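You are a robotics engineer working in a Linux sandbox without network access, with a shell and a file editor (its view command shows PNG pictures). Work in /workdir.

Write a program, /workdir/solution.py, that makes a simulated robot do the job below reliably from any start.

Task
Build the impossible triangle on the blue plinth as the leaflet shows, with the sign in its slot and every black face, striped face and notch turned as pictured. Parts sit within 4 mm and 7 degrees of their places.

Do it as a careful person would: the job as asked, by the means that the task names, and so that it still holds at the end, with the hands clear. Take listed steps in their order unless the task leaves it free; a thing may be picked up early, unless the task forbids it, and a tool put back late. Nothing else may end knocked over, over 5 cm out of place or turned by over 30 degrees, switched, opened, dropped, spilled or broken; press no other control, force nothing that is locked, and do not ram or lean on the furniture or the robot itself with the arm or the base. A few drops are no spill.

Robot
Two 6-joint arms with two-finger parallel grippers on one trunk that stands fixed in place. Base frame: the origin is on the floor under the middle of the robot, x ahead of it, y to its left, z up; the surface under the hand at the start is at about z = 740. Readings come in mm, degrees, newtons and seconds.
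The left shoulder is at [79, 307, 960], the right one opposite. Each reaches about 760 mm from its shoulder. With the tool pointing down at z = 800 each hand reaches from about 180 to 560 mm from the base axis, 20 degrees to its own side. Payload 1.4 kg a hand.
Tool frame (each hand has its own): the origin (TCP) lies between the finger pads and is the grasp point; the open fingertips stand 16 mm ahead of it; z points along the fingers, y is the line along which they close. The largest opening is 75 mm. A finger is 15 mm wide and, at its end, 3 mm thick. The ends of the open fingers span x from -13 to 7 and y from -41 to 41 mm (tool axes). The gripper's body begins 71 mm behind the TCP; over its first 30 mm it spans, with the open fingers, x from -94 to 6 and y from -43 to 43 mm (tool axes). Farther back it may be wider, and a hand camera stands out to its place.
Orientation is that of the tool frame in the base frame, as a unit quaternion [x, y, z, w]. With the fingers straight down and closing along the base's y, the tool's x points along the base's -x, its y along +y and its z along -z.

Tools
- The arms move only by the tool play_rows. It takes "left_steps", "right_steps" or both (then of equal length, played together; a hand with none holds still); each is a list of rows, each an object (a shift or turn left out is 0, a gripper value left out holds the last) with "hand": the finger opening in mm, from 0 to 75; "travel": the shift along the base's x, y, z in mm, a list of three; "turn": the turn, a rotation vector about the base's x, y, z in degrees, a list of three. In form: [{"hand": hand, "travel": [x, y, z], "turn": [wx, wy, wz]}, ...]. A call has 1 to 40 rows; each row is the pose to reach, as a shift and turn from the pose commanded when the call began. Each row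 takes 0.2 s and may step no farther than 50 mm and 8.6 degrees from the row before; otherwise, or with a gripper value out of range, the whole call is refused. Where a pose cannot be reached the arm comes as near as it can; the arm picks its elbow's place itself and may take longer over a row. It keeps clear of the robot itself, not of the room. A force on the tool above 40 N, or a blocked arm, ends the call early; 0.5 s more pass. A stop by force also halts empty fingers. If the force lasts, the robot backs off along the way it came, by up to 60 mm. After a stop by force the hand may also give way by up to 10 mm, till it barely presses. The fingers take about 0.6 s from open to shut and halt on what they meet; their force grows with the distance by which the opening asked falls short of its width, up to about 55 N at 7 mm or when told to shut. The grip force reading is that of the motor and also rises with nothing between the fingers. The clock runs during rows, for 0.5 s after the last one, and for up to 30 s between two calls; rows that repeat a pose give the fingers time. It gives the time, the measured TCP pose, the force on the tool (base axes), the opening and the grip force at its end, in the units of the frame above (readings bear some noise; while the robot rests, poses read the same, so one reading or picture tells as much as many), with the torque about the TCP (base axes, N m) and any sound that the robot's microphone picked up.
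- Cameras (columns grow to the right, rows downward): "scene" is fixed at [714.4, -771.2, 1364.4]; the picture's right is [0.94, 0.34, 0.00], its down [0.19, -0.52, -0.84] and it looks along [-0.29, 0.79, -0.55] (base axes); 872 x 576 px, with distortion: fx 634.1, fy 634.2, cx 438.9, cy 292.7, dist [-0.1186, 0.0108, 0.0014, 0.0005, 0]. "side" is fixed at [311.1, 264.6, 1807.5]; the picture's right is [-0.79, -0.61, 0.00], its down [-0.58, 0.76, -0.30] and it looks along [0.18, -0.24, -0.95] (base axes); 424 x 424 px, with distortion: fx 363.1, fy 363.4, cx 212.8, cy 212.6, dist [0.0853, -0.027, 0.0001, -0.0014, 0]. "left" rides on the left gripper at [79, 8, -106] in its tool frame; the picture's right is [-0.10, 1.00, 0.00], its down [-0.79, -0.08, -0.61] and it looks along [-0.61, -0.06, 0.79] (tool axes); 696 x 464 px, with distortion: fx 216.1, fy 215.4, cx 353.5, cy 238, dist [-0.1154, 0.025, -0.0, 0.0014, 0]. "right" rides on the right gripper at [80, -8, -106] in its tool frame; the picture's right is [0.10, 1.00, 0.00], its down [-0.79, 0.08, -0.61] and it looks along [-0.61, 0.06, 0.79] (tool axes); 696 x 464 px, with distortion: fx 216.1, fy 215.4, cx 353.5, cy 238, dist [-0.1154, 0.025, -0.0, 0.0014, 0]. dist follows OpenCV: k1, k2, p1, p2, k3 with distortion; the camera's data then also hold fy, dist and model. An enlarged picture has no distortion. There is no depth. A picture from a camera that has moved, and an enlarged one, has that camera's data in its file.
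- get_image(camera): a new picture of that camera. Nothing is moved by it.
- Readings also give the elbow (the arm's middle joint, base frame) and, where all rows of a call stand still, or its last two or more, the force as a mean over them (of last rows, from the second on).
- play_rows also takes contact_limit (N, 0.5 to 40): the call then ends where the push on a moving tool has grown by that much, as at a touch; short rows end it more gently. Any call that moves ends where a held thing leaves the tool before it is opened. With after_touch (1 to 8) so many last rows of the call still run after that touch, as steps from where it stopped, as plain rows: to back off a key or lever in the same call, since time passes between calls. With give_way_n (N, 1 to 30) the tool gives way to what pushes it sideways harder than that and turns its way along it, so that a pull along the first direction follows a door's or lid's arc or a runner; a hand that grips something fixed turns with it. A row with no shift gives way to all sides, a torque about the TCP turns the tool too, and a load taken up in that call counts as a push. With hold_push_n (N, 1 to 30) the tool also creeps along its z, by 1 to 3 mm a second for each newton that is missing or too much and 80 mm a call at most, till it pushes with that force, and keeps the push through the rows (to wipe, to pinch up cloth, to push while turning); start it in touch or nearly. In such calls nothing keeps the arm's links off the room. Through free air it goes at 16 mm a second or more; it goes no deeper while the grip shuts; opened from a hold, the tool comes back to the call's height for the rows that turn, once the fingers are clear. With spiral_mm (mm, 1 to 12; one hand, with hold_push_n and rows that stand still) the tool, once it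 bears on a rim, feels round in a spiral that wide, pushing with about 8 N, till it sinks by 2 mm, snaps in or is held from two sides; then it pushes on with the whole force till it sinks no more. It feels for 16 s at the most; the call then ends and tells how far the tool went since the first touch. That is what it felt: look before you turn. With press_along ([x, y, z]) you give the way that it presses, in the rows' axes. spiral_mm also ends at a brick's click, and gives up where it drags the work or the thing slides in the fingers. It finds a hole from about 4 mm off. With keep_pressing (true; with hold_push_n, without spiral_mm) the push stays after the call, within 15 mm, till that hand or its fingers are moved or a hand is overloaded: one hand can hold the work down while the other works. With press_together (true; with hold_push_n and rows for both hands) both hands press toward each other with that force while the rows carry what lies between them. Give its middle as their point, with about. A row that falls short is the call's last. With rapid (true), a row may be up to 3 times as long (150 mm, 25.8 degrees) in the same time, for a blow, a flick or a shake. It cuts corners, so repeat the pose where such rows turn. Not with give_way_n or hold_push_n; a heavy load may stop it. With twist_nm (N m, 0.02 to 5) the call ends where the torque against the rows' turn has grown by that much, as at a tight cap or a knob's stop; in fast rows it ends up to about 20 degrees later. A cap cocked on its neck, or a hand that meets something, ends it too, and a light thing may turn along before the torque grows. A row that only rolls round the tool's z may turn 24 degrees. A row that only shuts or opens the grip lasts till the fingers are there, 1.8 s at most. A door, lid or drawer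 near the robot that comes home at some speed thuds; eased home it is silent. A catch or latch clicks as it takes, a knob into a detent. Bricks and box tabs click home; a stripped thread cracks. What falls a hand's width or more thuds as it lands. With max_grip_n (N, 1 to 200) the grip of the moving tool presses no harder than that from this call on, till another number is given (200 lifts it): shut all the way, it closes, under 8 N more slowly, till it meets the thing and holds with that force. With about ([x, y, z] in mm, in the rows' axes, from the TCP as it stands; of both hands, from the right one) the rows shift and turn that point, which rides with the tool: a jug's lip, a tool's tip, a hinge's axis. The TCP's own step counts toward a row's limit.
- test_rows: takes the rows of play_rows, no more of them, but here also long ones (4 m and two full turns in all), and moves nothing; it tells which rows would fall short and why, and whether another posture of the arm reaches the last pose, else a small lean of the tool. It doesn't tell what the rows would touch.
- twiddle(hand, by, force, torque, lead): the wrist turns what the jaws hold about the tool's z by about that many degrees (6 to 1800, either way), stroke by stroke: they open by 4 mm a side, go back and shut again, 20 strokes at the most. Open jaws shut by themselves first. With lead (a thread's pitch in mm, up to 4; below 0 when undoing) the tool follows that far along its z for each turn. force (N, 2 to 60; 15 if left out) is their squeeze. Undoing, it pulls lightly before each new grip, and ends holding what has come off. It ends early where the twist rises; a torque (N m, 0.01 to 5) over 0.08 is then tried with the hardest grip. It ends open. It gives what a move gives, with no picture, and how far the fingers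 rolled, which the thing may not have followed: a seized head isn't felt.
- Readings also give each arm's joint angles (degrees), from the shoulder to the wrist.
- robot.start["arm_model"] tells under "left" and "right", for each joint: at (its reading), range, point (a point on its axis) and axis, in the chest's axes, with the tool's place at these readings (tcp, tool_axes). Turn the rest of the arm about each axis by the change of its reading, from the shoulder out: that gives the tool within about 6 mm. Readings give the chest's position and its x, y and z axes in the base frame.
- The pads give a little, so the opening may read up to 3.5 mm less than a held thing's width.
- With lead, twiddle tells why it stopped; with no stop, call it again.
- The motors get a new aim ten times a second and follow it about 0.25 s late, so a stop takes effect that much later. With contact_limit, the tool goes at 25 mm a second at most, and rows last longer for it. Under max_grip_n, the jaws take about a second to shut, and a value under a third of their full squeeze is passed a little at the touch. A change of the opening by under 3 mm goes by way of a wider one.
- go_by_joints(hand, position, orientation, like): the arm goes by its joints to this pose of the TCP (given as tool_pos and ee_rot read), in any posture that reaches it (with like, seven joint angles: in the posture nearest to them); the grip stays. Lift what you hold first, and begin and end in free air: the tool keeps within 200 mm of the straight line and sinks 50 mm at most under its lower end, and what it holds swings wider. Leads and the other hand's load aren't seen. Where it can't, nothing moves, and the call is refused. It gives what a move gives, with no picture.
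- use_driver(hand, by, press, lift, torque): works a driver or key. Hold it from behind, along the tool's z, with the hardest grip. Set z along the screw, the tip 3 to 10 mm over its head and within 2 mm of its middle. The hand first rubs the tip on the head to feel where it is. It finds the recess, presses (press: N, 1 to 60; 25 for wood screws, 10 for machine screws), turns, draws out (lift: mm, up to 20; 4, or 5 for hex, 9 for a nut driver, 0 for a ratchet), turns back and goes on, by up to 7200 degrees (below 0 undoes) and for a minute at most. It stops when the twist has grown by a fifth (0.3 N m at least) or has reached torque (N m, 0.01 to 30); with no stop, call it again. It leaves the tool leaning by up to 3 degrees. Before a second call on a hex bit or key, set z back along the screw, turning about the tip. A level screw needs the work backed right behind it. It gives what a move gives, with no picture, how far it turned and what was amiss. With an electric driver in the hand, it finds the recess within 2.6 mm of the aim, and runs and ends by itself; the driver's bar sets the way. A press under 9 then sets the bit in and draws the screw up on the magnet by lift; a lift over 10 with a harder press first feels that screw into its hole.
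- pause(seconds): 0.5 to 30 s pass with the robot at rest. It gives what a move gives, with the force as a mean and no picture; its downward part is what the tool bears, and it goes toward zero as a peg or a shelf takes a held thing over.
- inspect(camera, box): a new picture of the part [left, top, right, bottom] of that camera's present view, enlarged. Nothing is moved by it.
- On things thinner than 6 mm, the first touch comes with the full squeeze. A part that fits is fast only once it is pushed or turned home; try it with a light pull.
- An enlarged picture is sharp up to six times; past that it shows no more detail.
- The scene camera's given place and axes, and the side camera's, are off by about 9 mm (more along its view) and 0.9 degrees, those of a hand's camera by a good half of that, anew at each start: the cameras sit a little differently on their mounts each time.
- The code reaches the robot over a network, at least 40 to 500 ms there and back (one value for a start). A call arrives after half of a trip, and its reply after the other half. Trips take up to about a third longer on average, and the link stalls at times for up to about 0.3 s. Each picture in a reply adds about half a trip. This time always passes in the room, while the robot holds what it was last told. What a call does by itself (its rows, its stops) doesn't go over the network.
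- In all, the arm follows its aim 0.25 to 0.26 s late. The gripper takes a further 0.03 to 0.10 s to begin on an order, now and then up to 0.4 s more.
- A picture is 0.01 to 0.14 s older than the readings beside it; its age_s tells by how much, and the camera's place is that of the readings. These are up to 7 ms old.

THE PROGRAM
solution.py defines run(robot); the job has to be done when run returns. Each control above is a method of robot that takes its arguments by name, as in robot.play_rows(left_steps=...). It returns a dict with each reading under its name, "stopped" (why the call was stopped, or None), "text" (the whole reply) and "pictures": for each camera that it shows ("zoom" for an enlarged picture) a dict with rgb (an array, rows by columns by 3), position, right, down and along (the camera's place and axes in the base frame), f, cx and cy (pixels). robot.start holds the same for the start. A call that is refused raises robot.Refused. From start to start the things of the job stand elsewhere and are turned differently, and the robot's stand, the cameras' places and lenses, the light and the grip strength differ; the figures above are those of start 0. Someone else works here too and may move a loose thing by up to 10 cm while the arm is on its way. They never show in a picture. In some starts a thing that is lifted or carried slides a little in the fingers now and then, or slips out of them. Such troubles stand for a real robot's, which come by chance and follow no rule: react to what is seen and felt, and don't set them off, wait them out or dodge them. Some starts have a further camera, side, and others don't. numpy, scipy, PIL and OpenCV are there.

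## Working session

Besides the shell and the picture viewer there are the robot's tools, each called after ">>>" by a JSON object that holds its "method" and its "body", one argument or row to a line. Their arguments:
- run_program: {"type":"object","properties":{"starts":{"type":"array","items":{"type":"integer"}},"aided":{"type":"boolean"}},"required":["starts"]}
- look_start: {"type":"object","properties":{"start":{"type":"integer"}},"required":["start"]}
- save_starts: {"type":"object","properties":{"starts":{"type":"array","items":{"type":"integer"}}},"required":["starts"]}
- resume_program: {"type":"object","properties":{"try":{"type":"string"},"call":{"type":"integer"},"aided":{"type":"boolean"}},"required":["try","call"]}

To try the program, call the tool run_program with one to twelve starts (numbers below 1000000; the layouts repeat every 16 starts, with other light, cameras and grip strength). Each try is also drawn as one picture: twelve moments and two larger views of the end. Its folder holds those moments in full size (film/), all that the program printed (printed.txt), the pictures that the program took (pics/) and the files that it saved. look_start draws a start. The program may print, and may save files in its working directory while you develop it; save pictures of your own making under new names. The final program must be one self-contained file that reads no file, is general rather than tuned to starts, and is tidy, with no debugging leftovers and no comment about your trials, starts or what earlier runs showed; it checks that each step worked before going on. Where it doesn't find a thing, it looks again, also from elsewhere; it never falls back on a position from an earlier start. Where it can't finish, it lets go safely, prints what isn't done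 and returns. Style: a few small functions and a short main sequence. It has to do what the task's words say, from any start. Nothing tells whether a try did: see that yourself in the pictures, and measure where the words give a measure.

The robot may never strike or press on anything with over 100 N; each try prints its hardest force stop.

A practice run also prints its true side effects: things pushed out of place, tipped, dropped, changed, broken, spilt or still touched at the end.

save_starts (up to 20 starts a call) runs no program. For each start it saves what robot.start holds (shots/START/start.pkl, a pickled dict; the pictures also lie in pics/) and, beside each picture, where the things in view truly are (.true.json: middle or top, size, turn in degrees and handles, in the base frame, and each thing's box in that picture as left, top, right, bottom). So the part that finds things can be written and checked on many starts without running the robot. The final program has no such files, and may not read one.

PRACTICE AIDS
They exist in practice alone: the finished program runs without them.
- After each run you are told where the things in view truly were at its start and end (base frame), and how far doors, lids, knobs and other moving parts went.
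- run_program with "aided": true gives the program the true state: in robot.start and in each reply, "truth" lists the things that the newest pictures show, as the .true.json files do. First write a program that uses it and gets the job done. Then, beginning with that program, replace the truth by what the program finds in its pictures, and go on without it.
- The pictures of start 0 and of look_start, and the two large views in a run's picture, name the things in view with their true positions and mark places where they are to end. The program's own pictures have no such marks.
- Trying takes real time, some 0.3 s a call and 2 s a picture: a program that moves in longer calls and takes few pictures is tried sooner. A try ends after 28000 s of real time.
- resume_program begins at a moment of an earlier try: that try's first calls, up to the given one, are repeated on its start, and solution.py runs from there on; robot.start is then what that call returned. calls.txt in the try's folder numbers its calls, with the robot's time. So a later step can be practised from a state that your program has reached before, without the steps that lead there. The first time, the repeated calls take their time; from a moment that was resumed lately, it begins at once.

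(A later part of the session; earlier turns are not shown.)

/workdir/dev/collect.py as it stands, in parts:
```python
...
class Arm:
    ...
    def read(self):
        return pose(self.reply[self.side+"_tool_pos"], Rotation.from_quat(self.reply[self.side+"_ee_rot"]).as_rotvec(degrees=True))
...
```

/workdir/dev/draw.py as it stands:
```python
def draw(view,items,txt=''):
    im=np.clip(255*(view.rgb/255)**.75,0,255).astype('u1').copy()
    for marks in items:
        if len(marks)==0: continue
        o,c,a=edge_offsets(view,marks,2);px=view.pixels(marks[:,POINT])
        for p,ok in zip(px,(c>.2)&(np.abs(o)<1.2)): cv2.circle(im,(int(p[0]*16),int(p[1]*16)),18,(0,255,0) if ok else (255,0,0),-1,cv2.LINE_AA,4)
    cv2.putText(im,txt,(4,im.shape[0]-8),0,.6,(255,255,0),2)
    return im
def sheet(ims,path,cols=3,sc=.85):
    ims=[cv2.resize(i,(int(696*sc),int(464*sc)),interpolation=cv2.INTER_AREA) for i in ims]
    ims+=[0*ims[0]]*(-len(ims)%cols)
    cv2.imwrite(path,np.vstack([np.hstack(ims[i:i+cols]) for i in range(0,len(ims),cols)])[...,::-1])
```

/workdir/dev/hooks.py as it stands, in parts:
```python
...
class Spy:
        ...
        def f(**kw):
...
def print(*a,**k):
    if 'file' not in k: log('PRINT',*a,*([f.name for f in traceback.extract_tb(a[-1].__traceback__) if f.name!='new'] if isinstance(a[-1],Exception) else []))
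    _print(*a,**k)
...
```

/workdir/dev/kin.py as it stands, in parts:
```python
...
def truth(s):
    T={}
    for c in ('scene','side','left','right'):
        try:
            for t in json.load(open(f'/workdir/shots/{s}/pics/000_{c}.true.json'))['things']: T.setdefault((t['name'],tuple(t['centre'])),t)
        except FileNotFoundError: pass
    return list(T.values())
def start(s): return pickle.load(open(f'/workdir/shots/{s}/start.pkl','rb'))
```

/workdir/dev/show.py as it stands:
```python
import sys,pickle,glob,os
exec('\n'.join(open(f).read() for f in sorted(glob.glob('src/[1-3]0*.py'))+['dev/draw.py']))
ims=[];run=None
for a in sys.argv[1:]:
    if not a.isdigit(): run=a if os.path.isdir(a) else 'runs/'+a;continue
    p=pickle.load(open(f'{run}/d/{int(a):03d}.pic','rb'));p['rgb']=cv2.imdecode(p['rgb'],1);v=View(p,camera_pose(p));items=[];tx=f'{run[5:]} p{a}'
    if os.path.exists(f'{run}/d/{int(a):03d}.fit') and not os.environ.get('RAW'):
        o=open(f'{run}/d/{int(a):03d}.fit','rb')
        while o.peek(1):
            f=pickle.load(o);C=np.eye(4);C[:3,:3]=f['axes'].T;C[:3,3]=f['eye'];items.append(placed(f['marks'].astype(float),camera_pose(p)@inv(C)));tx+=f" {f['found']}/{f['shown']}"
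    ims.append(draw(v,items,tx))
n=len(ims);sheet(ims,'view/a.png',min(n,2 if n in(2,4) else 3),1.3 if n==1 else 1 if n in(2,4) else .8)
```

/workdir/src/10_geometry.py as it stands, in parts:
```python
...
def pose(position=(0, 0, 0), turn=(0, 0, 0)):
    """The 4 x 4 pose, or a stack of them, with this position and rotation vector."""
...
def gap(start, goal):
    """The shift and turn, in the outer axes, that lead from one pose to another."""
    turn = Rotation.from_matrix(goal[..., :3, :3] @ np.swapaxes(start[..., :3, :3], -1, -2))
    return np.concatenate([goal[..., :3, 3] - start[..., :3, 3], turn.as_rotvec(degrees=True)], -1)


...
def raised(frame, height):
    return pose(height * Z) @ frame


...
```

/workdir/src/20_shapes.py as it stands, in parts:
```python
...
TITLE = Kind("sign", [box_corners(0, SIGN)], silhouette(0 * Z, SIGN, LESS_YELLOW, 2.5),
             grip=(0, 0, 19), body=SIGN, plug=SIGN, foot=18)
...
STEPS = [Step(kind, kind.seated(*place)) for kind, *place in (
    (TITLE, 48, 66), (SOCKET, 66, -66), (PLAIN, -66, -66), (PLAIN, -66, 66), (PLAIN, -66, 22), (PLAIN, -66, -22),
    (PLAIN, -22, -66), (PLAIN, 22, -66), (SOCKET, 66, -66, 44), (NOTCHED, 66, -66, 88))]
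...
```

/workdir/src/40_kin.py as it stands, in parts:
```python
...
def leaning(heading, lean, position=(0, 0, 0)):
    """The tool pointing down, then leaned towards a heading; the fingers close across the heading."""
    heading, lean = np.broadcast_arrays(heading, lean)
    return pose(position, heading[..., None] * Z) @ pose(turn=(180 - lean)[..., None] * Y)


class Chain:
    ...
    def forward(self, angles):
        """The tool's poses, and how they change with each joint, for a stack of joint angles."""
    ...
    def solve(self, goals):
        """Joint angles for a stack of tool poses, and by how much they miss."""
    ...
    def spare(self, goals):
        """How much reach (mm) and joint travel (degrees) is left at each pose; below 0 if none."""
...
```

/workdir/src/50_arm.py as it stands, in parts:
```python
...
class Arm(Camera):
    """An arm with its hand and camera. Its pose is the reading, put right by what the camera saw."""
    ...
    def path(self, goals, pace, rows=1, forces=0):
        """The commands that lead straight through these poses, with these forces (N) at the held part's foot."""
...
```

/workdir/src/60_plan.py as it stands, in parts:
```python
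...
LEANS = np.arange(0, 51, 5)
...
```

>>> {"method": "run_program", "body": {
  "starts": [33,35,36,37,38,39,40,42,43,45,46,47]
}}

```text
start 33: the program ran to its end; ended at 677 s after 415 calls; force stops 0; side effects: none; picture: runs/019_start33/film.png
truly, at the start (base frame, mm): plinth middle [507.0, 53.0, 752.0], turned -161.0 degrees; plain cube middle [488.0, 218.0, 779.0], turned -89.0 degrees; socket cube middle [449.0, -190.0, 779.0], turned -1.0 degrees; plain cube middle [487.0, 288.0, 779.0], turned 1.0 degrees; plain cube middle [379.0, -188.0, 779.0], turned -91.0 degrees; plain cube middle [558.0, 219.0, 779.0], turned 1.0 degrees; plain cube middle [377.0, -258.0, 779.0], turned -91.0 degrees; plain cube middle [625.0, 220.0, 779.0], turned -89.0 degrees; socket cube middle [557.0, 289.0, 779.0], turned -89.0 degrees; notched cube middle [447.0, -260.0, 779.0], turned -91.0 degrees; title sign middle [515.0, -226.0, 768.0], turned -91.0 degrees; sign holder middle [446.0, -225.0, 752.0], turned -91.0 degrees; cube holder middle [556.0, 254.0, 752.0], turned -89.0 degrees
truly, at the end (base frame, mm): plinth middle [498.0, 34.0, 752.0], turned -151.0 degrees; plain cube middle [567.0, 46.0, 779.0], turned -153.0 degrees; socket cube middle [409.0, 60.0, 779.0], turned 29.0 degrees; plain cube middle [486.0, 102.0, 779.0], turned 27.0 degrees; plain cube middle [588.0, 7.0, 779.0], turned -151.0 degrees; plain cube middle [524.0, 123.0, 779.0], turned 27.0 degrees; plain cube middle [447.0, 81.0, 779.0], turned -151.0 degrees; plain cube middle [545.0, 85.0, 779.0], turned -151.0 degrees; socket cube middle [409.0, 60.0, 823.0], turned -151.0 degrees; notched cube middle [409.0, 60.0, 867.0], turned -151.0 degrees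; title sign middle [487.0, -47.0, 768.0], turned -151.0 degrees; sign holder middle [445.0, -225.0, 752.0], turned -91.0 degrees; cube holder middle [555.0, 254.0, 752.0], turned -89.0 degrees
Looking again: the holder is not where it was
ran to end, robot time 677.0 real 1220 cpu 40

start 35: the program ran to its end; ended at 725 s after 452 calls; force stops 0; side effects: none; picture: runs/019_start35/film.png
truly, at the start (base frame, mm): plinth middle [585.0, -2.0, 752.0], turned -134.0 degrees; plain cube middle [345.0, 193.0, 779.0], turned -66.0 degrees; socket cube middle [468.0, -287.0, 779.0], turned -26.0 degrees; plain cube middle [316.0, 257.0, 779.0], turned 24.0 degrees; plain cube middle [405.0, -256.0, 779.0], turned -116.0 degrees; plain cube middle [409.0, 221.0, 779.0], turned 24.0 degrees; plain cube middle [375.0, -319.0, 779.0], turned -116.0 degrees; plain cube middle [470.0, 248.0, 779.0], turned -66.0 degrees; socket cube middle [381.0, 285.0, 779.0], turned -66.0 degrees; notched cube middle [437.0, -350.0, 779.0], turned -116.0 degrees; title sign middle [513.0, -348.0, 768.0], turned -116.0 degrees; sign holder middle [451.0, -318.0, 752.0], turned -116.0 degrees; cube holder middle [393.0, 252.0, 752.0], turned -66.0 degrees
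truly, at the end (base frame, mm): plinth middle [567.0, 5.0, 752.0], turned -127.0 degrees; plain cube middle [589.0, 71.0, 779.0], turned -127.0 degrees; socket cube middle [474.0, -7.0, 823.0], turned 53.0 degrees; plain cube middle [554.0, 98.0, 779.0], turned 53.0 degrees; plain cube middle [527.0, 63.0, 779.0], turned -127.0 degrees; plain cube middle [624.0, 45.0, 779.0], turned 53.0 degrees; plain cube middle [501.0, 27.0, 779.0], turned -128.0 degrees; plain cube middle [659.0, 18.0, 779.0], turned -127.0 degrees; socket cube middle [475.0, -7.0, 779.0], turned -127.0 degrees; notched cube middle [474.0, -7.0, 867.0], turned -127.0 degrees; title sign middle [590.0, -73.0, 768.0], turned -127.0 degrees; cube holder middle [392.0, 252.0, 752.0], turned -67.0 degrees; sign holder middle [450.0, -318.0, 752.0], turned -116.0 degrees
Looking again: something is in the way of the right hand
ran to end, robot time 724.9 real 1323 cpu 38

start 36: the program ran to its end; ended at 617 s after 392 calls; force stops 0; side effects: none; picture: runs/019_start36/film.png
truly, at the start (base frame, mm): plinth middle [535.0, 12.0, 752.0], turned -119.0 degrees; plain cube middle [395.0, 196.0, 779.0], turned -75.0 degrees; socket cube middle [509.0, -286.0, 779.0], turned -11.0 degrees; plain cube middle [377.0, 264.0, 779.0], turned 15.0 degrees; plain cube middle [440.0, -273.0, 779.0], turned -101.0 degrees; plain cube middle [462.0, 215.0, 779.0], turned 15.0 degrees; plain cube middle [427.0, -342.0, 779.0], turned -101.0 degrees; plain cube middle [527.0, 232.0, 779.0], turned -75.0 degrees; socket cube middle [444.0, 282.0, 779.0], turned -75.0 degrees; notched cube middle [496.0, -355.0, 779.0], turned -101.0 degrees; title sign middle [569.0, -333.0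, 768.0], turned -101.0 degrees; cube holder middle [451.0, 248.0, 752.0], turned -75.0 degrees; sign holder middle [501.0, -320.0, 752.0], turned -101.0 degrees
truly, at the end (base frame, mm): plinth middle [527.0, 13.0, 752.0], turned -119.0 degrees; plain cube middle [539.0, 82.0, 779.0], turned -119.0 degrees; socket cube middle [438.0, -13.0, 823.0], turned 61.0 degrees; plain cube middle [501.0, 103.0, 779.0], turned 61.0 degrees; plain cube middle [480.0, 64.0, 779.0], turned -120.0 degrees; plain cube middle [578.0, 60.0, 779.0], turned 60.0 degrees; plain cube middle [458.0, 25.0, 779.0], turned -119.0 degrees; plain cube middle [616.0, 39.0, 779.0], turned -120.0 degrees; socket cube middle [437.0, -13.0, 779.0], turned -119.0 degrees; notched cube middle [438.0, -12.0, 867.0], turned -119.0 degrees; title sign middle [561.0, -61.0, 768.0], turned -119.0 degrees; cube holder middle [451.0, 248.0, 752.0], turned -75.0 degrees; sign holder middle [499.0, -320.0, 752.0], turned -101.0 degrees
ran to end, robot time 617.0 real 1167 cpu 30

start 37: the program ran to its end; ended at 634 s after 398 calls; force stops 0; side effects: none; picture: runs/019_start37/film.png
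truly, at the start (base frame, mm): plinth middle [542.0, 1.0, 752.0], turned -128.0 degrees; plain cube middle [479.0, 301.0, 779.0], turned -98.0 degrees; socket cube middle [387.0, -259.0, 779.0], turned 20.0 degrees; plain cube middle [489.0, 370.0, 779.0], turned -8.0 degrees; plain cube middle [321.0, -283.0, 779.0], turned -70.0 degrees; plain cube middle [548.0, 291.0, 779.0], turned -8.0 degrees; plain cube middle [344.0, -349.0, 779.0], turned -70.0 degrees; plain cube middle [614.0, 281.0, 779.0], turned -98.0 degrees; socket cube middle [558.0, 360.0, 779.0], turned -98.0 degrees; notched cube middle [410.0, -325.0, 779.0], turned -70.0 degrees; title sign middle [462.0, -270.0, 768.0], turned -70.0 degrees; sign holder middle [397.0, -293.0, 752.0], turned -70.0 degrees; cube holder middle [551.0, 326.0, 752.0], turned -98.0 degrees
truly, at the end (base frame, mm): plinth middle [536.0, 2.0, 752.0], turned -122.0 degrees; plain cube middle [589.0, 46.0, 779.0], turned -123.0 degrees; socket cube middle [445.0, -18.0, 779.0], turned 58.0 degrees; plain cube middle [552.0, 69.0, 779.0], turned -123.0 degrees; plain cube middle [492.0, 56.0, 779.0], turned 56.0 degrees; plain cube middle [515.0, 93.0, 779.0], turned 58.0 degrees; plain cube middle [468.0, 19.0, 779.0], turned 58.0 degrees; plain cube middle [627.0, 22.0, 779.0], turned -122.0 degrees; socket cube middle [444.0, -18.0, 823.0], turned -122.0 degrees; notched cube middle [444.0, -19.0, 867.0], turned -122.0 degrees; title sign middle [566.0, -74.0, 768.0], turned 58.0 degrees; sign holder middle [395.0, -293.0, 752.0], turned -70.0 degrees; cube holder middle [549.0, 326.0, 752.0], turned -98.0 degrees
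Looking again: something is in the way of the left hand
Looking again: something is in the way of the left hand
ran to end, robot time 634.0 real 1189 cpu 42

start 38: the program ran to its end; ended at 785 s after 408 calls; force stops 0; side effects: none; picture: runs/019_start38/film.png
truly, at the start (base frame, mm): plinth middle [522.0, -6.0, 752.0], turned -150.0 degrees; plain cube middle [402.0, 350.0, 779.0], turned -111.0 degrees; socket cube middle [503.0, -271.0, 779.0], turned 3.0 degrees; plain cube middle [427.0, 415.0, 779.0], turned -21.0 degrees; plain cube middle [434.0, -274.0, 779.0], turned -87.0 degrees; plain cube middle [467.0, 325.0, 779.0], turned -21.0 degrees; plain cube middle [437.0, -344.0, 779.0], turned -87.0 degrees; plain cube middle [530.0, 301.0, 779.0], turned -111.0 degrees; socket cube middle [492.0, 390.0, 779.0], turned -111.0 degrees; notched cube middle [507.0, -341.0, 779.0], turned -87.0 degrees; title sign middle [572.0, -303.0, 768.0], turned -87.0 degrees; cube holder middle [478.0, 358.0, 752.0], turned -111.0 degrees; sign holder middle [503.0, -306.0, 752.0], turned -87.0 degrees
truly, at the end (base frame, mm): plinth middle [514.0, 4.0, 752.0], turned -145.0 degrees; plain cube middle [530.0, 96.0, 779.0], turned -145.0 degrees; socket cube middle [422.0, 20.0, 823.0], turned 35.0 degrees; plain cube middle [555.0, 60.0, 779.0], turned -145.0 degrees; plain cube middle [458.0, 45.0, 779.0], turned -146.0 degrees; plain cube middle [494.0, 71.0, 779.0], turned 35.0 degrees; plain cube middle [606.0, -12.0, 779.0], turned 36.0 degrees; plain cube middle [581.0, 24.0, 779.0], turned -146.0 degrees; socket cube middle [422.0, 20.0, 779.0], turned -145.0 degrees; notched cube middle [422.0, 19.0, 867.0],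 turned -145.0 degrees; title sign middle [513.0, -78.0, 768.0], turned -145.0 degrees; cube holder middle [477.0, 358.0, 752.0], turned -111.0 degrees; sign holder middle [502.0, -306.0, 752.0], turned -87.0 degrees
ran to end, robot time 785.1 real 1346 cpu 34

start 39: the program ran to its end; ended at 664 s after 449 calls; force stops 0; side effects: none; picture: runs/019_start39/film.png
truly, at the start (base frame, mm): plinth middle [548.0, 52.0, 752.0], turned -153.0 degrees; plain cube middle [418.0, 292.0, 779.0], turned -118.0 degrees; socket cube middle [389.0, -189.0, 779.0], turned 12.0 degrees; plain cube middle [451.0, 354.0, 779.0], turned -28.0 degrees; plain cube middle [321.0, -204.0, 779.0], turned -78.0 degrees; plain cube middle [480.0, 259.0, 779.0], turned -28.0 degrees; plain cube middle [336.0, -273.0, 779.0], turned -78.0 degrees; plain cube middle [539.0, 228.0, 779.0], turned -118.0 degrees; socket cube middle [512.0, 321.0, 779.0], turned -118.0 degrees; notched cube middle [404.0, -258.0, 779.0], turned -78.0 degrees; title sign middle [462.0, -209.0, 768.0], turned -78.0 degrees; sign holder middle [394.0, -224.0, 752.0], turned -78.0 degrees; cube holder middle [494.0, 291.0, 752.0], turned -118.0 degrees
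truly, at the end (base frame, mm): plinth middle [533.0, 19.0, 752.0], turned -142.0 degrees; plain cube middle [544.0, 112.0, 779.0], turned -142.0 degrees; socket cube middle [440.0, 30.0, 823.0], turned 39.0 degrees; plain cube middle [571.0, 78.0, 779.0], turned -142.0 degrees; plain cube middle [626.0, 9.0, 779.0], turned 38.0 degrees; plain cube middle [509.0, 85.0, 779.0], turned 39.0 degrees; plain cube middle [475.0, 58.0, 779.0], turned 38.0 degrees; plain cube middle [598.0, 43.0, 779.0], turned -142.0 degrees; socket cube middle [440.0, 30.0, 779.0], turned -141.0 degrees; notched cube middle [441.0, 30.0, 867.0], turned -141.0 degrees; title sign middle [537.0, -62.0, 768.0], turned 38.0 degrees; sign holder middle [394.0, -223.0, 752.0], turned -78.0 degrees; cube holder middle [494.0, 291.0, 752.0], turned -118.0 degrees
Looking again: the holder is not where it was
ran to end, robot time 664.3 real 1274 cpu 47

start 40: the program ran to its end; ended at 641 s after 416 calls; force stops 0; side effects: none; picture: runs/019_start40/film.png
truly, at the start (base frame, mm): plinth middle [497.0, 21.0, 752.0], turned -135.0 degrees; plain cube middle [483.0, 292.0, 779.0], turned -77.0 degrees; socket cube middle [491.0, -246.0, 779.0], turned -33.0 degrees; plain cube middle [468.0, 360.0, 779.0], turned 13.0 degrees; plain cube middle [432.0, -208.0, 779.0], turned -123.0 degrees; plain cube middle [552.0, 308.0, 779.0], turned 13.0 degrees; plain cube middle [394.0, -267.0, 779.0], turned -123.0 degrees; plain cube middle [617.0, 323.0, 779.0], turned -77.0 degrees; socket cube middle [536.0, 376.0, 779.0], turned -77.0 degrees; notched cube middle [453.0, -305.0, 779.0], turned -123.0 degrees; title sign middle [528.0, -312.0, 768.0], turned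 -123.0 degrees; sign holder middle [470.0, -275.0, 752.0], turned -123.0 degrees; cube holder middle [542.0, 341.0, 752.0], turned -77.0 degrees
truly, at the end (base frame, mm): plinth middle [492.0, 25.0, 752.0], turned -125.0 degrees; plain cube middle [548.0, 67.0, 779.0], turned -126.0 degrees; socket cube middle [400.0, 9.0, 779.0], turned 55.0 degrees; plain cube middle [512.0, 92.0, 779.0], turned 54.0 degrees; plain cube middle [451.0, 81.0, 779.0], turned -126.0 degrees; plain cube middle [476.0, 117.0, 779.0], turned 55.0 degrees; plain cube middle [425.0, 45.0, 779.0], turned -125.0 degrees; plain cube middle [584.0, 41.0, 779.0], turned -126.0 degrees; socket cube middle [400.0, 9.0, 823.0], turned -125.0 degrees; notched cube middle [400.0, 9.0, 867.0], turned -125.0 degrees; title sign middle [519.0, -52.0, 768.0], turned -125.0 degrees; sign holder middle [470.0, -275.0, 752.0], turned -123.0 degrees; cube holder middle [540.0, 341.0, 752.0], turned -77.0 degrees
ran to end, robot time 640.8 real 1195 cpu 37

start 42: the program ran to its end; ended at 625 s after 379 calls; force stops 0; side effects: none; picture: runs/019_start42/film.png
truly, at the start (base frame, mm): plinth middle [583.0, 16.0, 752.0], turned -129.0 degrees; plain cube middle [433.0, 260.0, 779.0], turned -80.0 degrees; socket cube middle [466.0, -166.0, 779.0], turned -4.0 degrees; plain cube middle [421.0, 329.0, 779.0], turned 10.0 degrees; plain cube middle [396.0, -160.0, 779.0], turned -94.0 degrees; plain cube middle [502.0, 272.0, 779.0], turned 10.0 degrees; plain cube middle [391.0, -230.0, 779.0], turned -94.0 degrees; plain cube middle [568.0, 284.0, 779.0], turned -80.0 degrees; socket cube middle [490.0, 341.0, 779.0], turned -80.0 degrees; notched cube middle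 [461.0, -235.0, 779.0], turned -94.0 degrees; title sign middle [530.0, -206.0, 768.0], turned -94.0 degrees; cube holder middle [494.0, 306.0, 752.0], turned -80.0 degrees; sign holder middle [461.0, -200.0, 752.0], turned -94.0 degrees
truly, at the end (base frame, mm): plinth middle [574.0, 19.0, 752.0], turned -119.0 degrees; plain cube middle [587.0, 87.0, 779.0], turned -120.0 degrees; socket cube middle [484.0, -6.0, 823.0], turned 61.0 degrees; plain cube middle [548.0, 109.0, 779.0], turned 61.0 degrees; plain cube middle [527.0, 70.0, 779.0], turned -119.0 degrees; plain cube middle [625.0, 66.0, 779.0], turned 60.0 degrees; plain cube middle [505.0, 32.0, 779.0], turned -120.0 degrees; plain cube middle [663.0, 44.0, 779.0], turned -120.0 degrees; socket cube middle [484.0, -6.0, 779.0], turned -119.0 degrees; notched cube middle [484.0, -6.0, 867.0], turned -119.0 degrees; title sign middle [607.0, -55.0, 768.0], turned -119.0 degrees; cube holder middle [493.0, 306.0, 752.0], turned -80.0 degrees; sign holder middle [461.0, -200.0, 752.0], turned -94.0 degrees
ran to end, robot time 625.4 real 1152 cpu 29

start 43: the program ran to its end; ended at 654 s after 422 calls; force stops 0; side effects: none; picture: runs/019_start43/film.png
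truly, at the start (base frame, mm): plinth middle [549.0, 48.0, 752.0], turned -129.0 degrees; plain cube middle [348.0, 348.0, 779.0], turned -119.0 degrees; socket cube middle [371.0, -229.0, 779.0], turned 37.0 degrees; plain cube middle [382.0, 409.0, 779.0], turned -29.0 degrees; plain cube middle [315.0, -271.0, 779.0], turned -53.0 degrees; plain cube middle [410.0, 314.0, 779.0], turned -29.0 degrees; plain cube middle [357.0, -327.0, 779.0], turned -53.0 degrees; plain cube middle [468.0, 282.0, 779.0], turned -119.0 degrees; socket cube middle [444.0, 375.0, 779.0], turned -119.0 degrees; notched cube middle [413.0, -285.0, 779.0], turned -53.0 degrees; title sign middle [445.0, -216.0, 768.0], turned -53.0 degrees; sign holder middle [390.0, -258.0, 752.0], turned -53.0 degrees; cube holder middle [425.0, 346.0, 752.0], turned -119.0 degrees
truly, at the end (base frame, mm): plinth middle [544.0, 58.0, 752.0], turned -120.0 degrees; plain cube middle [521.0, 149.0, 779.0], turned -120.0 degrees; socket cube middle [454.0, 35.0, 779.0], turned 59.0 degrees; plain cube middle [559.0, 127.0, 779.0], turned -120.0 degrees; plain cube middle [498.0, 111.0, 779.0], turned 60.0 degrees; plain cube middle [597.0, 104.0, 779.0], turned -122.0 degrees; plain cube middle [476.0, 73.0, 779.0], turned 60.0 degrees; plain cube middle [635.0, 82.0, 779.0], turned -121.0 degrees; socket cube middle [454.0, 35.0, 823.0], turned -120.0 degrees; notched cube middle [454.0, 34.0, 867.0], turned -120.0 degrees; title sign middle [577.0, -17.0, 768.0], turned 60.0 degrees; cube holder middle [424.0, 346.0, 752.0], turned -119.0 degrees; sign holder middle [390.0, -258.0, 752.0], turned -53.0 degrees
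ran to end, robot time 653.7 real 1239 cpu 36

start 45: the program ran to its end; ended at 282 s after 120 calls; force stops 0; side effects: none; picture: runs/019_start45/film.png
truly, at the start (base frame, mm): plinth middle [559.0, 19.0, 752.0], turned -139.0 degrees; plain cube middle [419.0, 246.0, 779.0], turned -60.0 degrees; socket cube middle [512.0, -197.0, 779.0], turned 26.0 degrees; plain cube middle [383.0, 306.0, 779.0], turned 30.0 degrees; plain cube middle [449.0, -229.0, 779.0], turned -64.0 degrees; plain cube middle [479.0, 281.0, 779.0], turned 30.0 degrees; plain cube middle [480.0, -291.0, 779.0], turned -64.0 degrees; plain cube middle [537.0, 315.0, 779.0], turned -60.0 degrees; socket cube middle [444.0, 341.0, 779.0], turned -60.0 degrees; notched cube middle [543.0, -260.0, 779.0], turned -64.0 degrees; title sign middle [587.0, -199.0, 768.0], turned -64.0 degrees; sign holder middle [526.0, -230.0, 752.0], turned -64.0 degrees; cube holder middle [460.0, 310.0, 752.0], turned -60.0 degrees
truly, at the end (base frame, mm): plinth middle [559.0, 19.0, 752.0], turned -139.0 degrees; plain cube middle [419.0, 246.0, 779.0], turned -60.0 degrees; socket cube middle [505.0, -201.0, 780.0], turned 27.0 degrees; plain cube middle [383.0, 306.0, 779.0], turned 30.0 degrees; plain cube middle [446.0, -234.0, 779.0], turned -64.0 degrees; plain cube middle [479.0, 281.0, 779.0], turned 30.0 degrees; plain cube middle [473.0, -298.0, 779.0], turned -64.0 degrees; plain cube middle [537.0, 315.0, 779.0], turned -60.0 degrees; socket cube middle [444.0, 341.0, 779.0], turned -60.0 degrees; notched cube middle [538.0, -270.0, 780.0], turned -63.0 degrees; title sign middle [584.0, -204.0, 768.0], turned -64.0 degrees; cube holder middle [460.0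, 310.0, 752.0], turned -60.0 degrees; sign holder middle [522.0, -235.0, 752.0], turned -64.0 degrees
Looking again: something is in the way of the right hand
Looking again: something is in the way of the right hand
Looking again: something is in the way of the right hand
Looking again: something is in the way of the right hand
Looking again: the holder is not where it was
Looking again: the holder is not where it was
ran to end, robot time 281.6 real 465 cpu 44

start 46: the program ran to its end; ended at 908 s after 472 calls; force stops 0; side effects: none; picture: runs/019_start46/film.png
truly, at the start (base frame, mm): plinth middle [565.0, 1.0, 752.0], turned -147.0 degrees; plain cube middle [485.0, 237.0, 779.0], turned -88.0 degrees; socket cube middle [441.0, -283.0, 779.0], turned -18.0 degrees; plain cube middle [483.0, 307.0, 779.0], turned 2.0 degrees; plain cube middle [375.0, -262.0, 779.0], turned -108.0 degrees; plain cube middle [555.0, 239.0, 779.0], turned 2.0 degrees; plain cube middle [353.0, -328.0, 779.0], turned -108.0 degrees; plain cube middle [622.0, 241.0, 779.0], turned -88.0 degrees; socket cube middle [553.0, 309.0, 779.0], turned -88.0 degrees; notched cube middle [420.0, -349.0, 779.0], turned -108.0 degrees; title sign middle [494.0, -336.0, 768.0], turned -108.0 degrees; sign holder middle [429.0, -316.0, 752.0], turned -108.0 degrees; cube holder middle [552.0, 274.0, 752.0], turned -88.0 degrees
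truly, at the end (base frame, mm): plinth middle [568.0, 10.0, 752.0], turned -143.0 degrees; plain cube middle [607.0, 68.0, 779.0], turned -143.0 degrees; socket cube middle [476.0, 23.0, 779.0], turned 37.0 degrees; plain cube middle [545.0, 76.0, 779.0], turned 38.0 degrees; plain cube middle [660.0, -2.0, 779.0], turned -143.0 degrees; plain cube middle [580.0, 103.0, 779.0], turned 37.0 degrees; plain cube middle [511.0, 49.0, 779.0], turned -144.0 degrees; plain cube middle [634.0, 33.0, 779.0], turned -143.0 degrees; socket cube middle [476.0, 23.0, 823.0], turned -143.0 degrees; notched cube middle [476.0, 22.0, 867.0], turned -143.0 degrees; title sign middle [570.0, -71.0, 768.0], turned -142.0 degrees; sign holder middle [428.0, -315.0, 752.0], turned -108.0 degrees; cube holder middle [551.0, 274.0, 752.0], turned -89.0 degrees
Looking again: the holder is not where it was
Looking again: the holder is not where it was
Looking again: the holder is not where it was
ran to end, robot time 907.9 real 1478 cpu 62

start 47: the program ran to its end; ended at 666 s after 444 calls; force stops 0; side effects: none; picture: runs/019_start47/film.png
truly, at the start (base frame, mm): plinth middle [509.0, 21.0, 752.0], turned -135.0 degrees; plain cube middle [456.0, 351.0, 779.0], turned -121.0 degrees; socket cube middle [479.0, -201.0, 779.0], turned 21.0 degrees; plain cube middle [492.0, 411.0, 779.0], turned -31.0 degrees; plain cube middle [413.0, -226.0, 779.0], turned -69.0 degrees; plain cube middle [516.0, 315.0, 779.0], turned -31.0 degrees; plain cube middle [438.0, -291.0, 779.0], turned -69.0 degrees; plain cube middle [573.0, 280.0, 779.0], turned -121.0 degrees; socket cube middle [552.0, 375.0, 779.0], turned -121.0 degrees; notched cube middle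 [503.0, -267.0, 779.0], turned -69.0 degrees; title sign middle [554.0, -210.0, 768.0], turned -69.0 degrees; cube holder middle [532.0, 346.0, 752.0], turned -121.0 degrees; sign holder middle [489.0, -235.0, 752.0], turned -69.0 degrees
truly, at the end (base frame, mm): plinth middle [504.0, 24.0, 752.0], turned -126.0 degrees; plain cube middle [489.0, 116.0, 779.0], turned -126.0 degrees; socket cube middle [412.0, 9.0, 779.0], turned 54.0 degrees; plain cube middle [596.0, 39.0, 779.0], turned -127.0 degrees; plain cube middle [437.0, 44.0, 779.0], turned 55.0 degrees; plain cube middle [524.0, 90.0, 779.0], turned -127.0 degrees; plain cube middle [463.0, 80.0, 779.0], turned 53.0 degrees; plain cube middle [560.0, 64.0, 779.0], turned -127.0 degrees; socket cube middle [412.0, 8.0, 823.0], turned -125.0 degrees; notched cube middle [412.0, 8.0, 867.0], turned -125.0 degrees; title sign middle [530.0, -54.0, 768.0], turned -125.0 degrees; sign holder middle [483.0, -241.0, 752.0], turned -69.0 degrees; cube holder middle [531.0, 346.0, 752.0], turned -121.0 degrees
ran to end, robot time 665.6 real 1292 cpu 35
```

```bash
cd /workdir; grep -vE "ident|any |LOCATED" runs/019_start45/log.txt | grep -B4 PRINT | grep -v "^--" | sed -E 's/ +/ /g' | cut -c1-140; for s in 33 35 37 39 46; do echo == $s; grep -vE "ident|any |LOCATED" runs/019_start$s/log.txt | grep -B3 "PRINT Look" | grep -v "^--" | sed -E 's/ +/ /g' | cut -c1-140; done
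```

```text
 29 c16 p11 fit 654 143 153 0.93 [-5.2 1.8 -2.0 -4.0 0.0 2.1]
 29 c17 p12 STOCK pl(-35,-68,90) pl(35,-68,0) pl(35,2,90) pl(35,69,0) so(-35,2,0)
 29 c17 p12 GRASP sign right merit -20.7 head 0 lean 50 w 6.0
 41 c20 p13 fit 1558 198 231 0.86 [-4.3 2.1 11.3 -0.5 4.0 -1.2]
 46 c21 p13 PRINT Looking again: something is in the way of the right hand run build add_part pick take_hold steer ease
 75 c34 p22 fit 1660 273 325 0.84 [ 0.5 0.6 0.9 -0.0 -0.1 -0.0]
 75 c35 p23 STOCK pl(-35,-68,90) pl(35,-68,0) pl(35,2,90) pl(35,69,0) so(-35,2,0)
 75 c35 p23 GRASP sign right merit -21.4 head 0 lean 50 w 6.0
 87 c38 p24 fit 1380 169 214 0.79 [-4.8 2.9 8.3 -0.8 3.7 -1.6]
 91 c39 p24 PRINT Looking again: something is in the way of the right hand run build add_part pick take_hold steer ease
 119 c53 p34 STOCK pl(-35,-68,90) pl(35,-68,0) pl(35,2,90) pl(35,69,0) so(-35,2,0)
 119 c53 p34 GRASP sign right merit -24.2 head 0 lean 50 w 6.0
 132 c56 p35 fit 1380 152 214 0.71 [-4.9 1.6 8.9 -0.6 3.6 -1.1]
 136 c58 p36 fit 1380 156 222 0.70 [ 6.4 1.4 3.5 0.6 0.5 0.4]
 139 c59 p36 PRINT Looking again: something is in the way of the right hand run build add_part pick take_hold steer ease
 166 c73 p46 STOCK pl(-35,-68,90) pl(35,-68,0) pl(35,2,90) pl(35,69,0) so(-35,2,0)
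 166 c73 p46 GRASP sign right merit -22.2 head 0 lean 50 w 6.0
 178 c76 p47 fit 1380 175 218 0.80 [-5.5 1.2 7.0 -0.6 3.5 -1.7]
 182 c78 p48 fit 1380 149 201 0.74 [ 6.1 1.9 4.0 0.5 0.3 0.1]
 185 c79 p48 PRINT Looking again: something is in the way of the right hand run build add_part pick take_hold steer ease
 224 c96 p59 fit 1380 160 219 0.73 [-5.5 0.7 7.4 -0.5 3.5 -1.4]
 228 c98 p60 fit 1380 147 202 0.73 [ 6.2 1.5 3.6 0.5 0.3 0.1]
 232 c100 p61 fit 1380 130 211 0.62 [-0.9 1.9 1.8 0.5 0.5 0.4]
 235 c102 p62 fit 1380 125 231 0.54 [ 0.1 0.2 0.3 0.1 -0.1 0.0]
 235 c102 p62 PRINT Looking again: the holder is not where it was run build add_part pick take_hold steer look
 263 c115 p71 fit 1660 277 332 0.83 [-0.1 0.2 0.3 0.0 -0.0 0.0]
 263 c116 p72 STOCK pl(-35,-68,90) pl(35,-68,0) pl(35,2,90) pl(35,69,0) so(-35,2,0)
 263 c116 p72 GRASP sign right merit -28.2 head 0 lean 50 w 6.0
 275 c119 p73 fit 946 61 150 0.41 [-0.6 -7.8 1.0 -1.4 3.3 -1.4]
 275 c119 p73 PRINT Looking again: the holder is not where it was run build add_part pick take_hold look
 282 c120 p73 END
 282 c120 p73 PRINT ran to end, robot time 281.6 real 465 cpu 44
== 33
 291 c175 p99 fit 1448 153 176 0.87 [ 0.3 0.2 0.3 0.1 -0.0 0.1]
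 291 c175 p99 steer 2.5 [-0.5 1.3 0.4 0.3 0.1 0.0] lag [-1.2 0.4 -2.0]
 293 c177 p100 fit 1448 86 167 0.51 [-0.0 -0.4 -0.1 0.0 0.0 -0.1]
 293 c177 p100 PRINT Looking again: the holder is not where it was run build add_part pick take_hold look
== 35
 57 c30 p18 fit 288 22 24 0.92 [ 0.5 1.3 1.1 1.1 -1.2 -0.5]
 57 c30 p18 meas [-1.7 0.6 0.0 0.4 -1.6 0.3]
 57 c31 p19 fit 754 267 287 0.93 [-0.4 19.8 12.4 3.0 -1.0 -0.6]
 61 c32 p19 PRINT Looking again: something is in the way of the right hand run build add_part plug_in land steer ease
== 37
 223 c142 p80 fit 424 112 132 0.85 [ 0.3 0.0 0.4 -0.2 -0.3 0.1]
 223 c142 p80 meas [-0.4 0.2 -0.3 -0.1 -0.4 -0.1]
 223 c143 p81 fit 1332 111 124 0.90 [ 9.9 1.9 -1.3 1.1 -2.0 -0.2]
 227 c144 p81 PRINT Looking again: something is in the way of the left hand run build add_part plug_in land steer ease
 246 c153 p88 fit 424 110 132 0.83 [-0.0 0.0 0.0 0.0 -0.0 0.0]
 246 c153 p88 meas [ 0.0 0.0 -0.0 -0.0 0.0 0.0]
 246 c154 p89 fit 1332 109 121 0.90 [-1.4 2.1 1.0 0.5 0.1 0.3]
 250 c155 p89 PRINT Looking again: something is in the way of the left hand run build add_part plug_in land steer ease
== 39
 202 c140 p81 placed [-0.2 0.3 -0.1 0.5 -0.2 0.2]
 202 c140 p81 GRASP plain cube left merit -12.7 head 0 lean 45 w 32.0
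 209 c142 p82 fit 1414 57 107 0.53 [13.7 21.9 3.7 -2.3 -3.2 3.4]
 209 c142 p82 PRINT Looking again: the holder is not where it was run build add_part pick take_hold look
== 46
 191 c105 p61 GRASP plain cube right merit -16.1 head 180 lean 40 w 32.0
 204 c108 p62 fit 1558 189 328 0.58 [ -6.6 -7.6 -12.4 1.0 3.9 0.9]
 208 c110 p63 fit 1558 159 315 0.50 [-1.2 0.9 1.1 -0.0 0.3 0.2]
 208 c110 p63 PRINT Looking again: the holder is not where it was run build add_part pick take_hold steer look
 215 c117 p69 fit 1558 109 329 0.33 [ 1.5 3.0 1.7 0.0 -1.0 1.5]
 215 c117 p69 fit 1558 57 341 0.17 [ -7.1 -11.2 11.5 -0.4 -1.2 2.2]
 228 c119 p70 fit 1192 165 305 0.54 [ 1.4 13.0 -3.1 1.6 1.2 0.2]
 228 c119 p70 PRINT Looking again: the holder is not where it was run build survey take_stock overlook look
 407 c209 p122 fit 1448 125 156 0.80 [-0.7 0.2 -0.1 0.0 -0.1 -0.0]
 407 c209 p122 steer 2.5 [-0.9 1.0 1.3 0.1 -0.2 -0.1] lag [ 0.3 -0.2 -2.7]
 409 c211 p123 fit 1448 72 147 0.49 [-0.0 -0.1 -0.0 -0.0 0.0 -0.0]
 409 c211 p123 PRINT Looking again: the holder is not where it was run build add_part pick take_hold look
```

View /workdir/runs/019_start45/film.png

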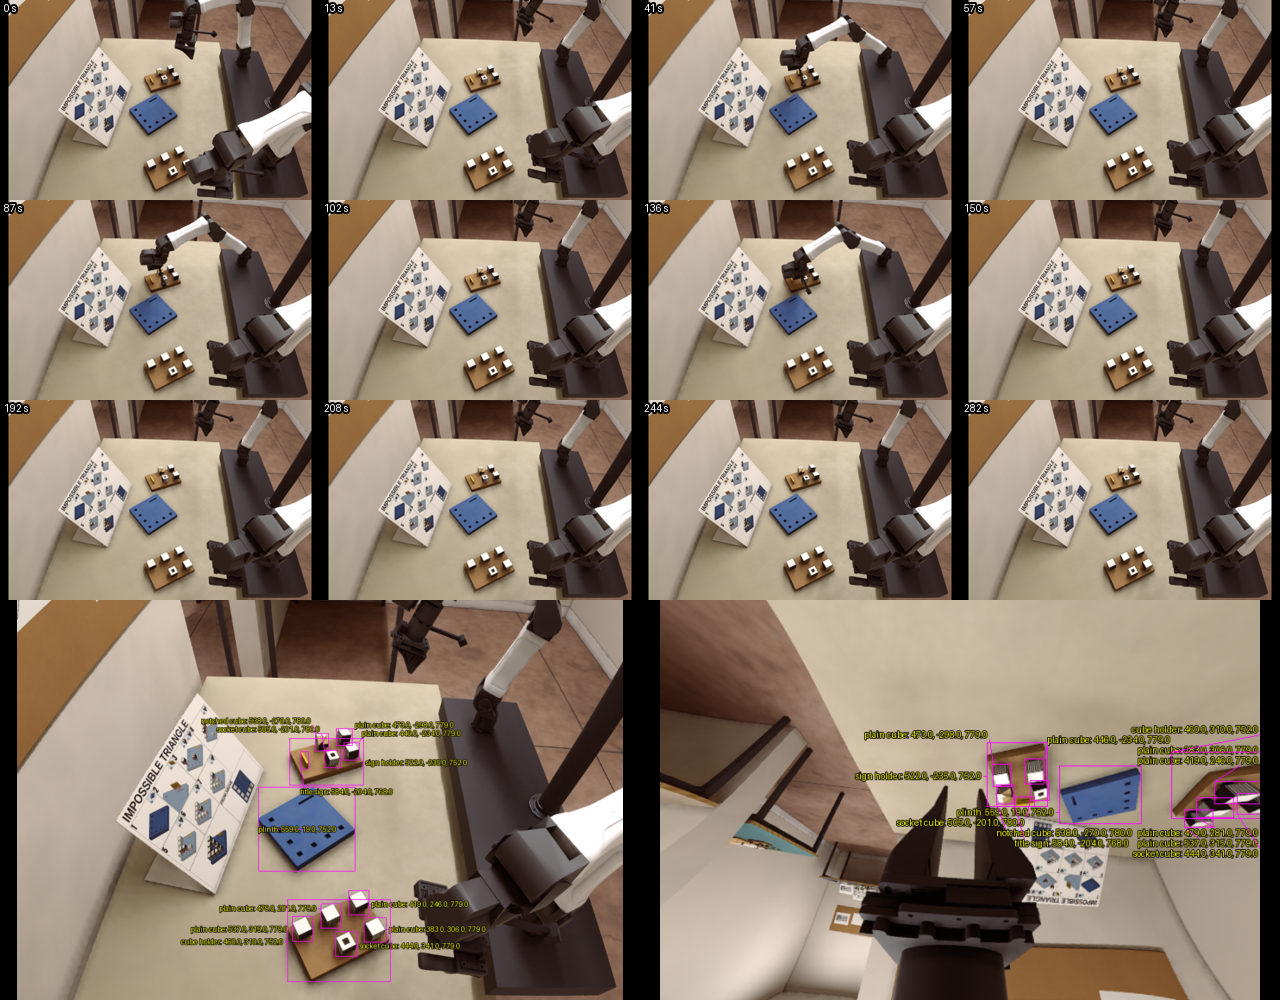

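```bash
cd /workdir; python3 dev/show.py 019_start45 59 62 69 73; grep -E "STOCK|LOCATED holder" runs/019_start45/log.txt | grep -v "pl(35,69\| -6[01]\.\| -59" | cut -c1-120
```

```text
    8 c8   p6   LOCATED holder [ 530.7 -243.4  -63.5]
   19 c13  p10  STOCK no(35,2,0) pl(-35,-68,0) pl(35,-68,0) si(0,69,0) so(-35,2,90)
   52 c26  p17  LOCATED holder [ 530.7 -242.3  -63.6]
   64 c31  p21  STOCK pl(-35,-68,0) pl(35,-68,0) si(0,69,0) so(-35,2,90)
   97 c44  p28  LOCATED holder [ 524.7 -240.9  -63.0]
  109 c49  p32  STOCK pl(-35,-68,0) pl(35,-68,0) si(0,69,0) so(-35,2,90)
  146 c64  p40  LOCATED holder [ 528.8 -246.9  -63.8]
  156 c69  p44  STOCK pl(-35,-68,0) pl(35,-68,0) si(0,69,0) so(-35,2,90)
  192 c84  p52  LOCATED holder [ 523.9 -248.3  -63.5]
  202 c89  p56  STOCK pl(-35,-68,0) pl(35,-68,0) si(0,69,0) so(-35,2,90)
  242 c107 p66  LOCATED holder [ 526.1 -248.5  -63.6]
  253 c112 p70  STOCK pl(-35,-68,0) si(0,69,0)
```

View /workdir/view/a.png

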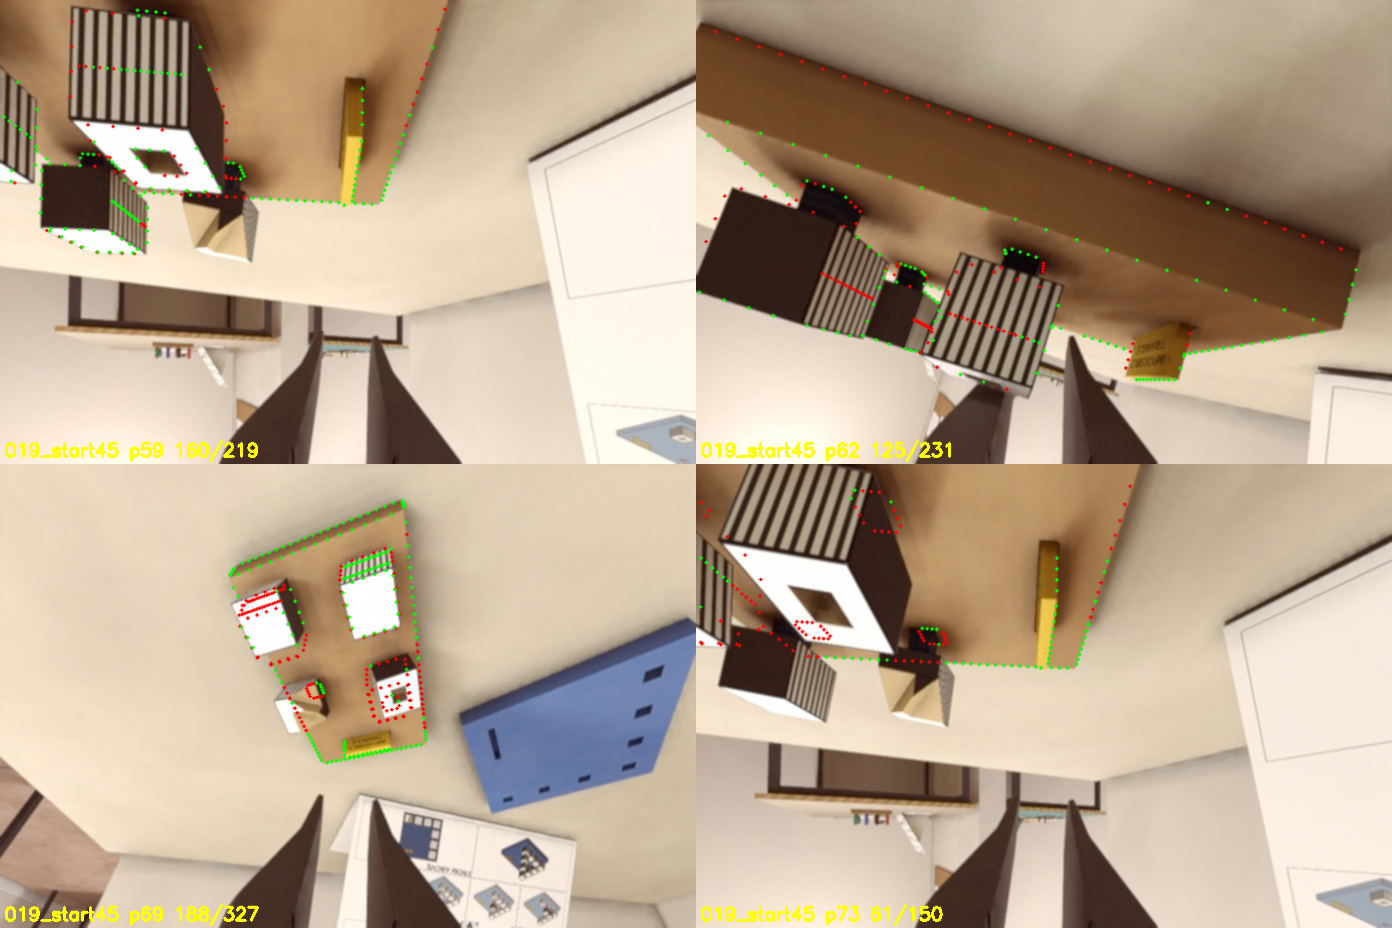

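```bash
cd /workdir; cat > /tmp/t.py <<'E'
import sys,glob;sys.path.insert(0,'/workdir/dev')
from kin import truth,start
exec('\n'.join(open(f).read() for f in sorted(glob.glob('src/*.py'))))
np.set_printoptions(precision=0,suppress=True,linewidth=200)
class R: pass
for s in (13,6,0):
    r=R();r.start=start(s);T=truth(s);T=T if isinstance(T,list) else T['things'];P={t['name']:pose(t['centre'],t['yaw']*Z) for t in T}
    a=Arm(r,'right');goal=raised(P['plinth'],12)@STEPS[0].seat
    print('layout',s)
    for h in range(0,360,90):
        for n,f in(('pick',P['title sign']),('place',goal)):
            sp=a.chain.spare(f@leaning(h,LEANS,TITLE.grip))
            if sp.max()>0: print(h,n,sp,a.chain.solve(f@leaning(h,LEANS[[sp.argmax()]],TITLE.grip))[0][0])
    if s==13:
        g=pose(np.outer(np.arange(0,60,10),X))@P['title sign']@leaning(0,50,TITLE.grip);print(gap(g,a.chain.forward(a.chain.solve(g)[0])[0]),a.chain.range.T,a.chain.straight)
E
python3 /tmp/t.py
```

```text
layout 13
0 pick [-165. -119.  -82.  -38.    5.    9.   13.   16.   19.   21.   22.] [ 21.  69.  47.  59. 140.  83.]
90 pick [-222. -198.  -91.   14.   34.   52.   62.   66.   69.   70.   69.] [  8.  45.  98.  -6.  77. -13.]
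180 pick [   5.  -34.  -72.  -91. -121. -162. -174. -187. -153. -163. -191.] [  15.   75.   30.   76.   90. -101.]
180 place [-269. -240. -218. -104.   12.   32.   52.   61.   64.   66.   67.] [ 22.  48.  96. -12.  75. -13.]
[[  -0.   -0.   -0.    0.    0.    0.]
 [  -0.   -0.   -0.    0.   -0.    0.]
 [  -0.   -0.   -0.    0.   -0.    0.]
 [ -40.  -15.  -40.   -3.    9.    0.]
 [ -77.  -28.  -61.   -6.   17.    0.]
 [-123.  -44.  -81.   -9.   27.    0.]] [[-145.  -85.    5.  -85.    5. -115.]
 [ 170.  115.  172.   85.  175.  115.]] 13.766437823961965
layout 6
0 pick [15. 16. 17. 18. 17. 17. 16. 14. 12.  9.  5.] [ -0.  66.  46.  67. 105.  87.]
90 pick [-172.  -64.   17.   38.   49.   59.   68.   71.   71.   65.   60.] [-1. 44. 94.  7. 88. -3.]
90 place [19. 20. 21. 22. 22. 22. 21. 20. 19. 17. 14.] [ 27.  61.  55.  63. 110.  87.]
180 pick [ 17.  17.  16.  15.  13.  11.   7.   3. -26. -51. -74.] [  5.  66.  46.  68.  90. -88.]
180 place [-116.    8.   28.   41.   51.   61.   70.   73.   68.   62.   57.] [25. 42. 98.  5. 87. -5.]
270 place [ 22.  21.  20.  18.  16.  14.  11.   7.   2. -19. -49.] [ 30.  62.  55.  63.  90. -90.]
layout 0
0 pick [-201. -190. -179. -132.  -98.  -60.  -23.    5.    9.   11.   13.] [ 12.  73.  40.  60. 140.  80.]
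90 pick [-248. -225. -178.  -37.   20.   41.   59.   63.   66.   68.   69.] [ -2.  46.  99. -13.  75. -13.]
90 place [-116.  -75.   -7.   11.   18.   25.   31.   34.   37.   40.   36.] [ 37.  60.  63.  45. 134.  73.]
180 place [-174. -141.  -16.   22.   42.   53.   62.   67.   69.   67.   65.] [ 24.  45.  93.   4.  74. -19.]
270 place [   8.    7.    4.  -54.  -90. -151. -168. -116. -142. -175. -230.] [  32.   67.   44.   68.   90. -107.]
```

```bash
cd /workdir; python3 dev/show.py 019_start33 100 019_start39 82 019_start46 62 63 70 123
```

```text
(no output)
```

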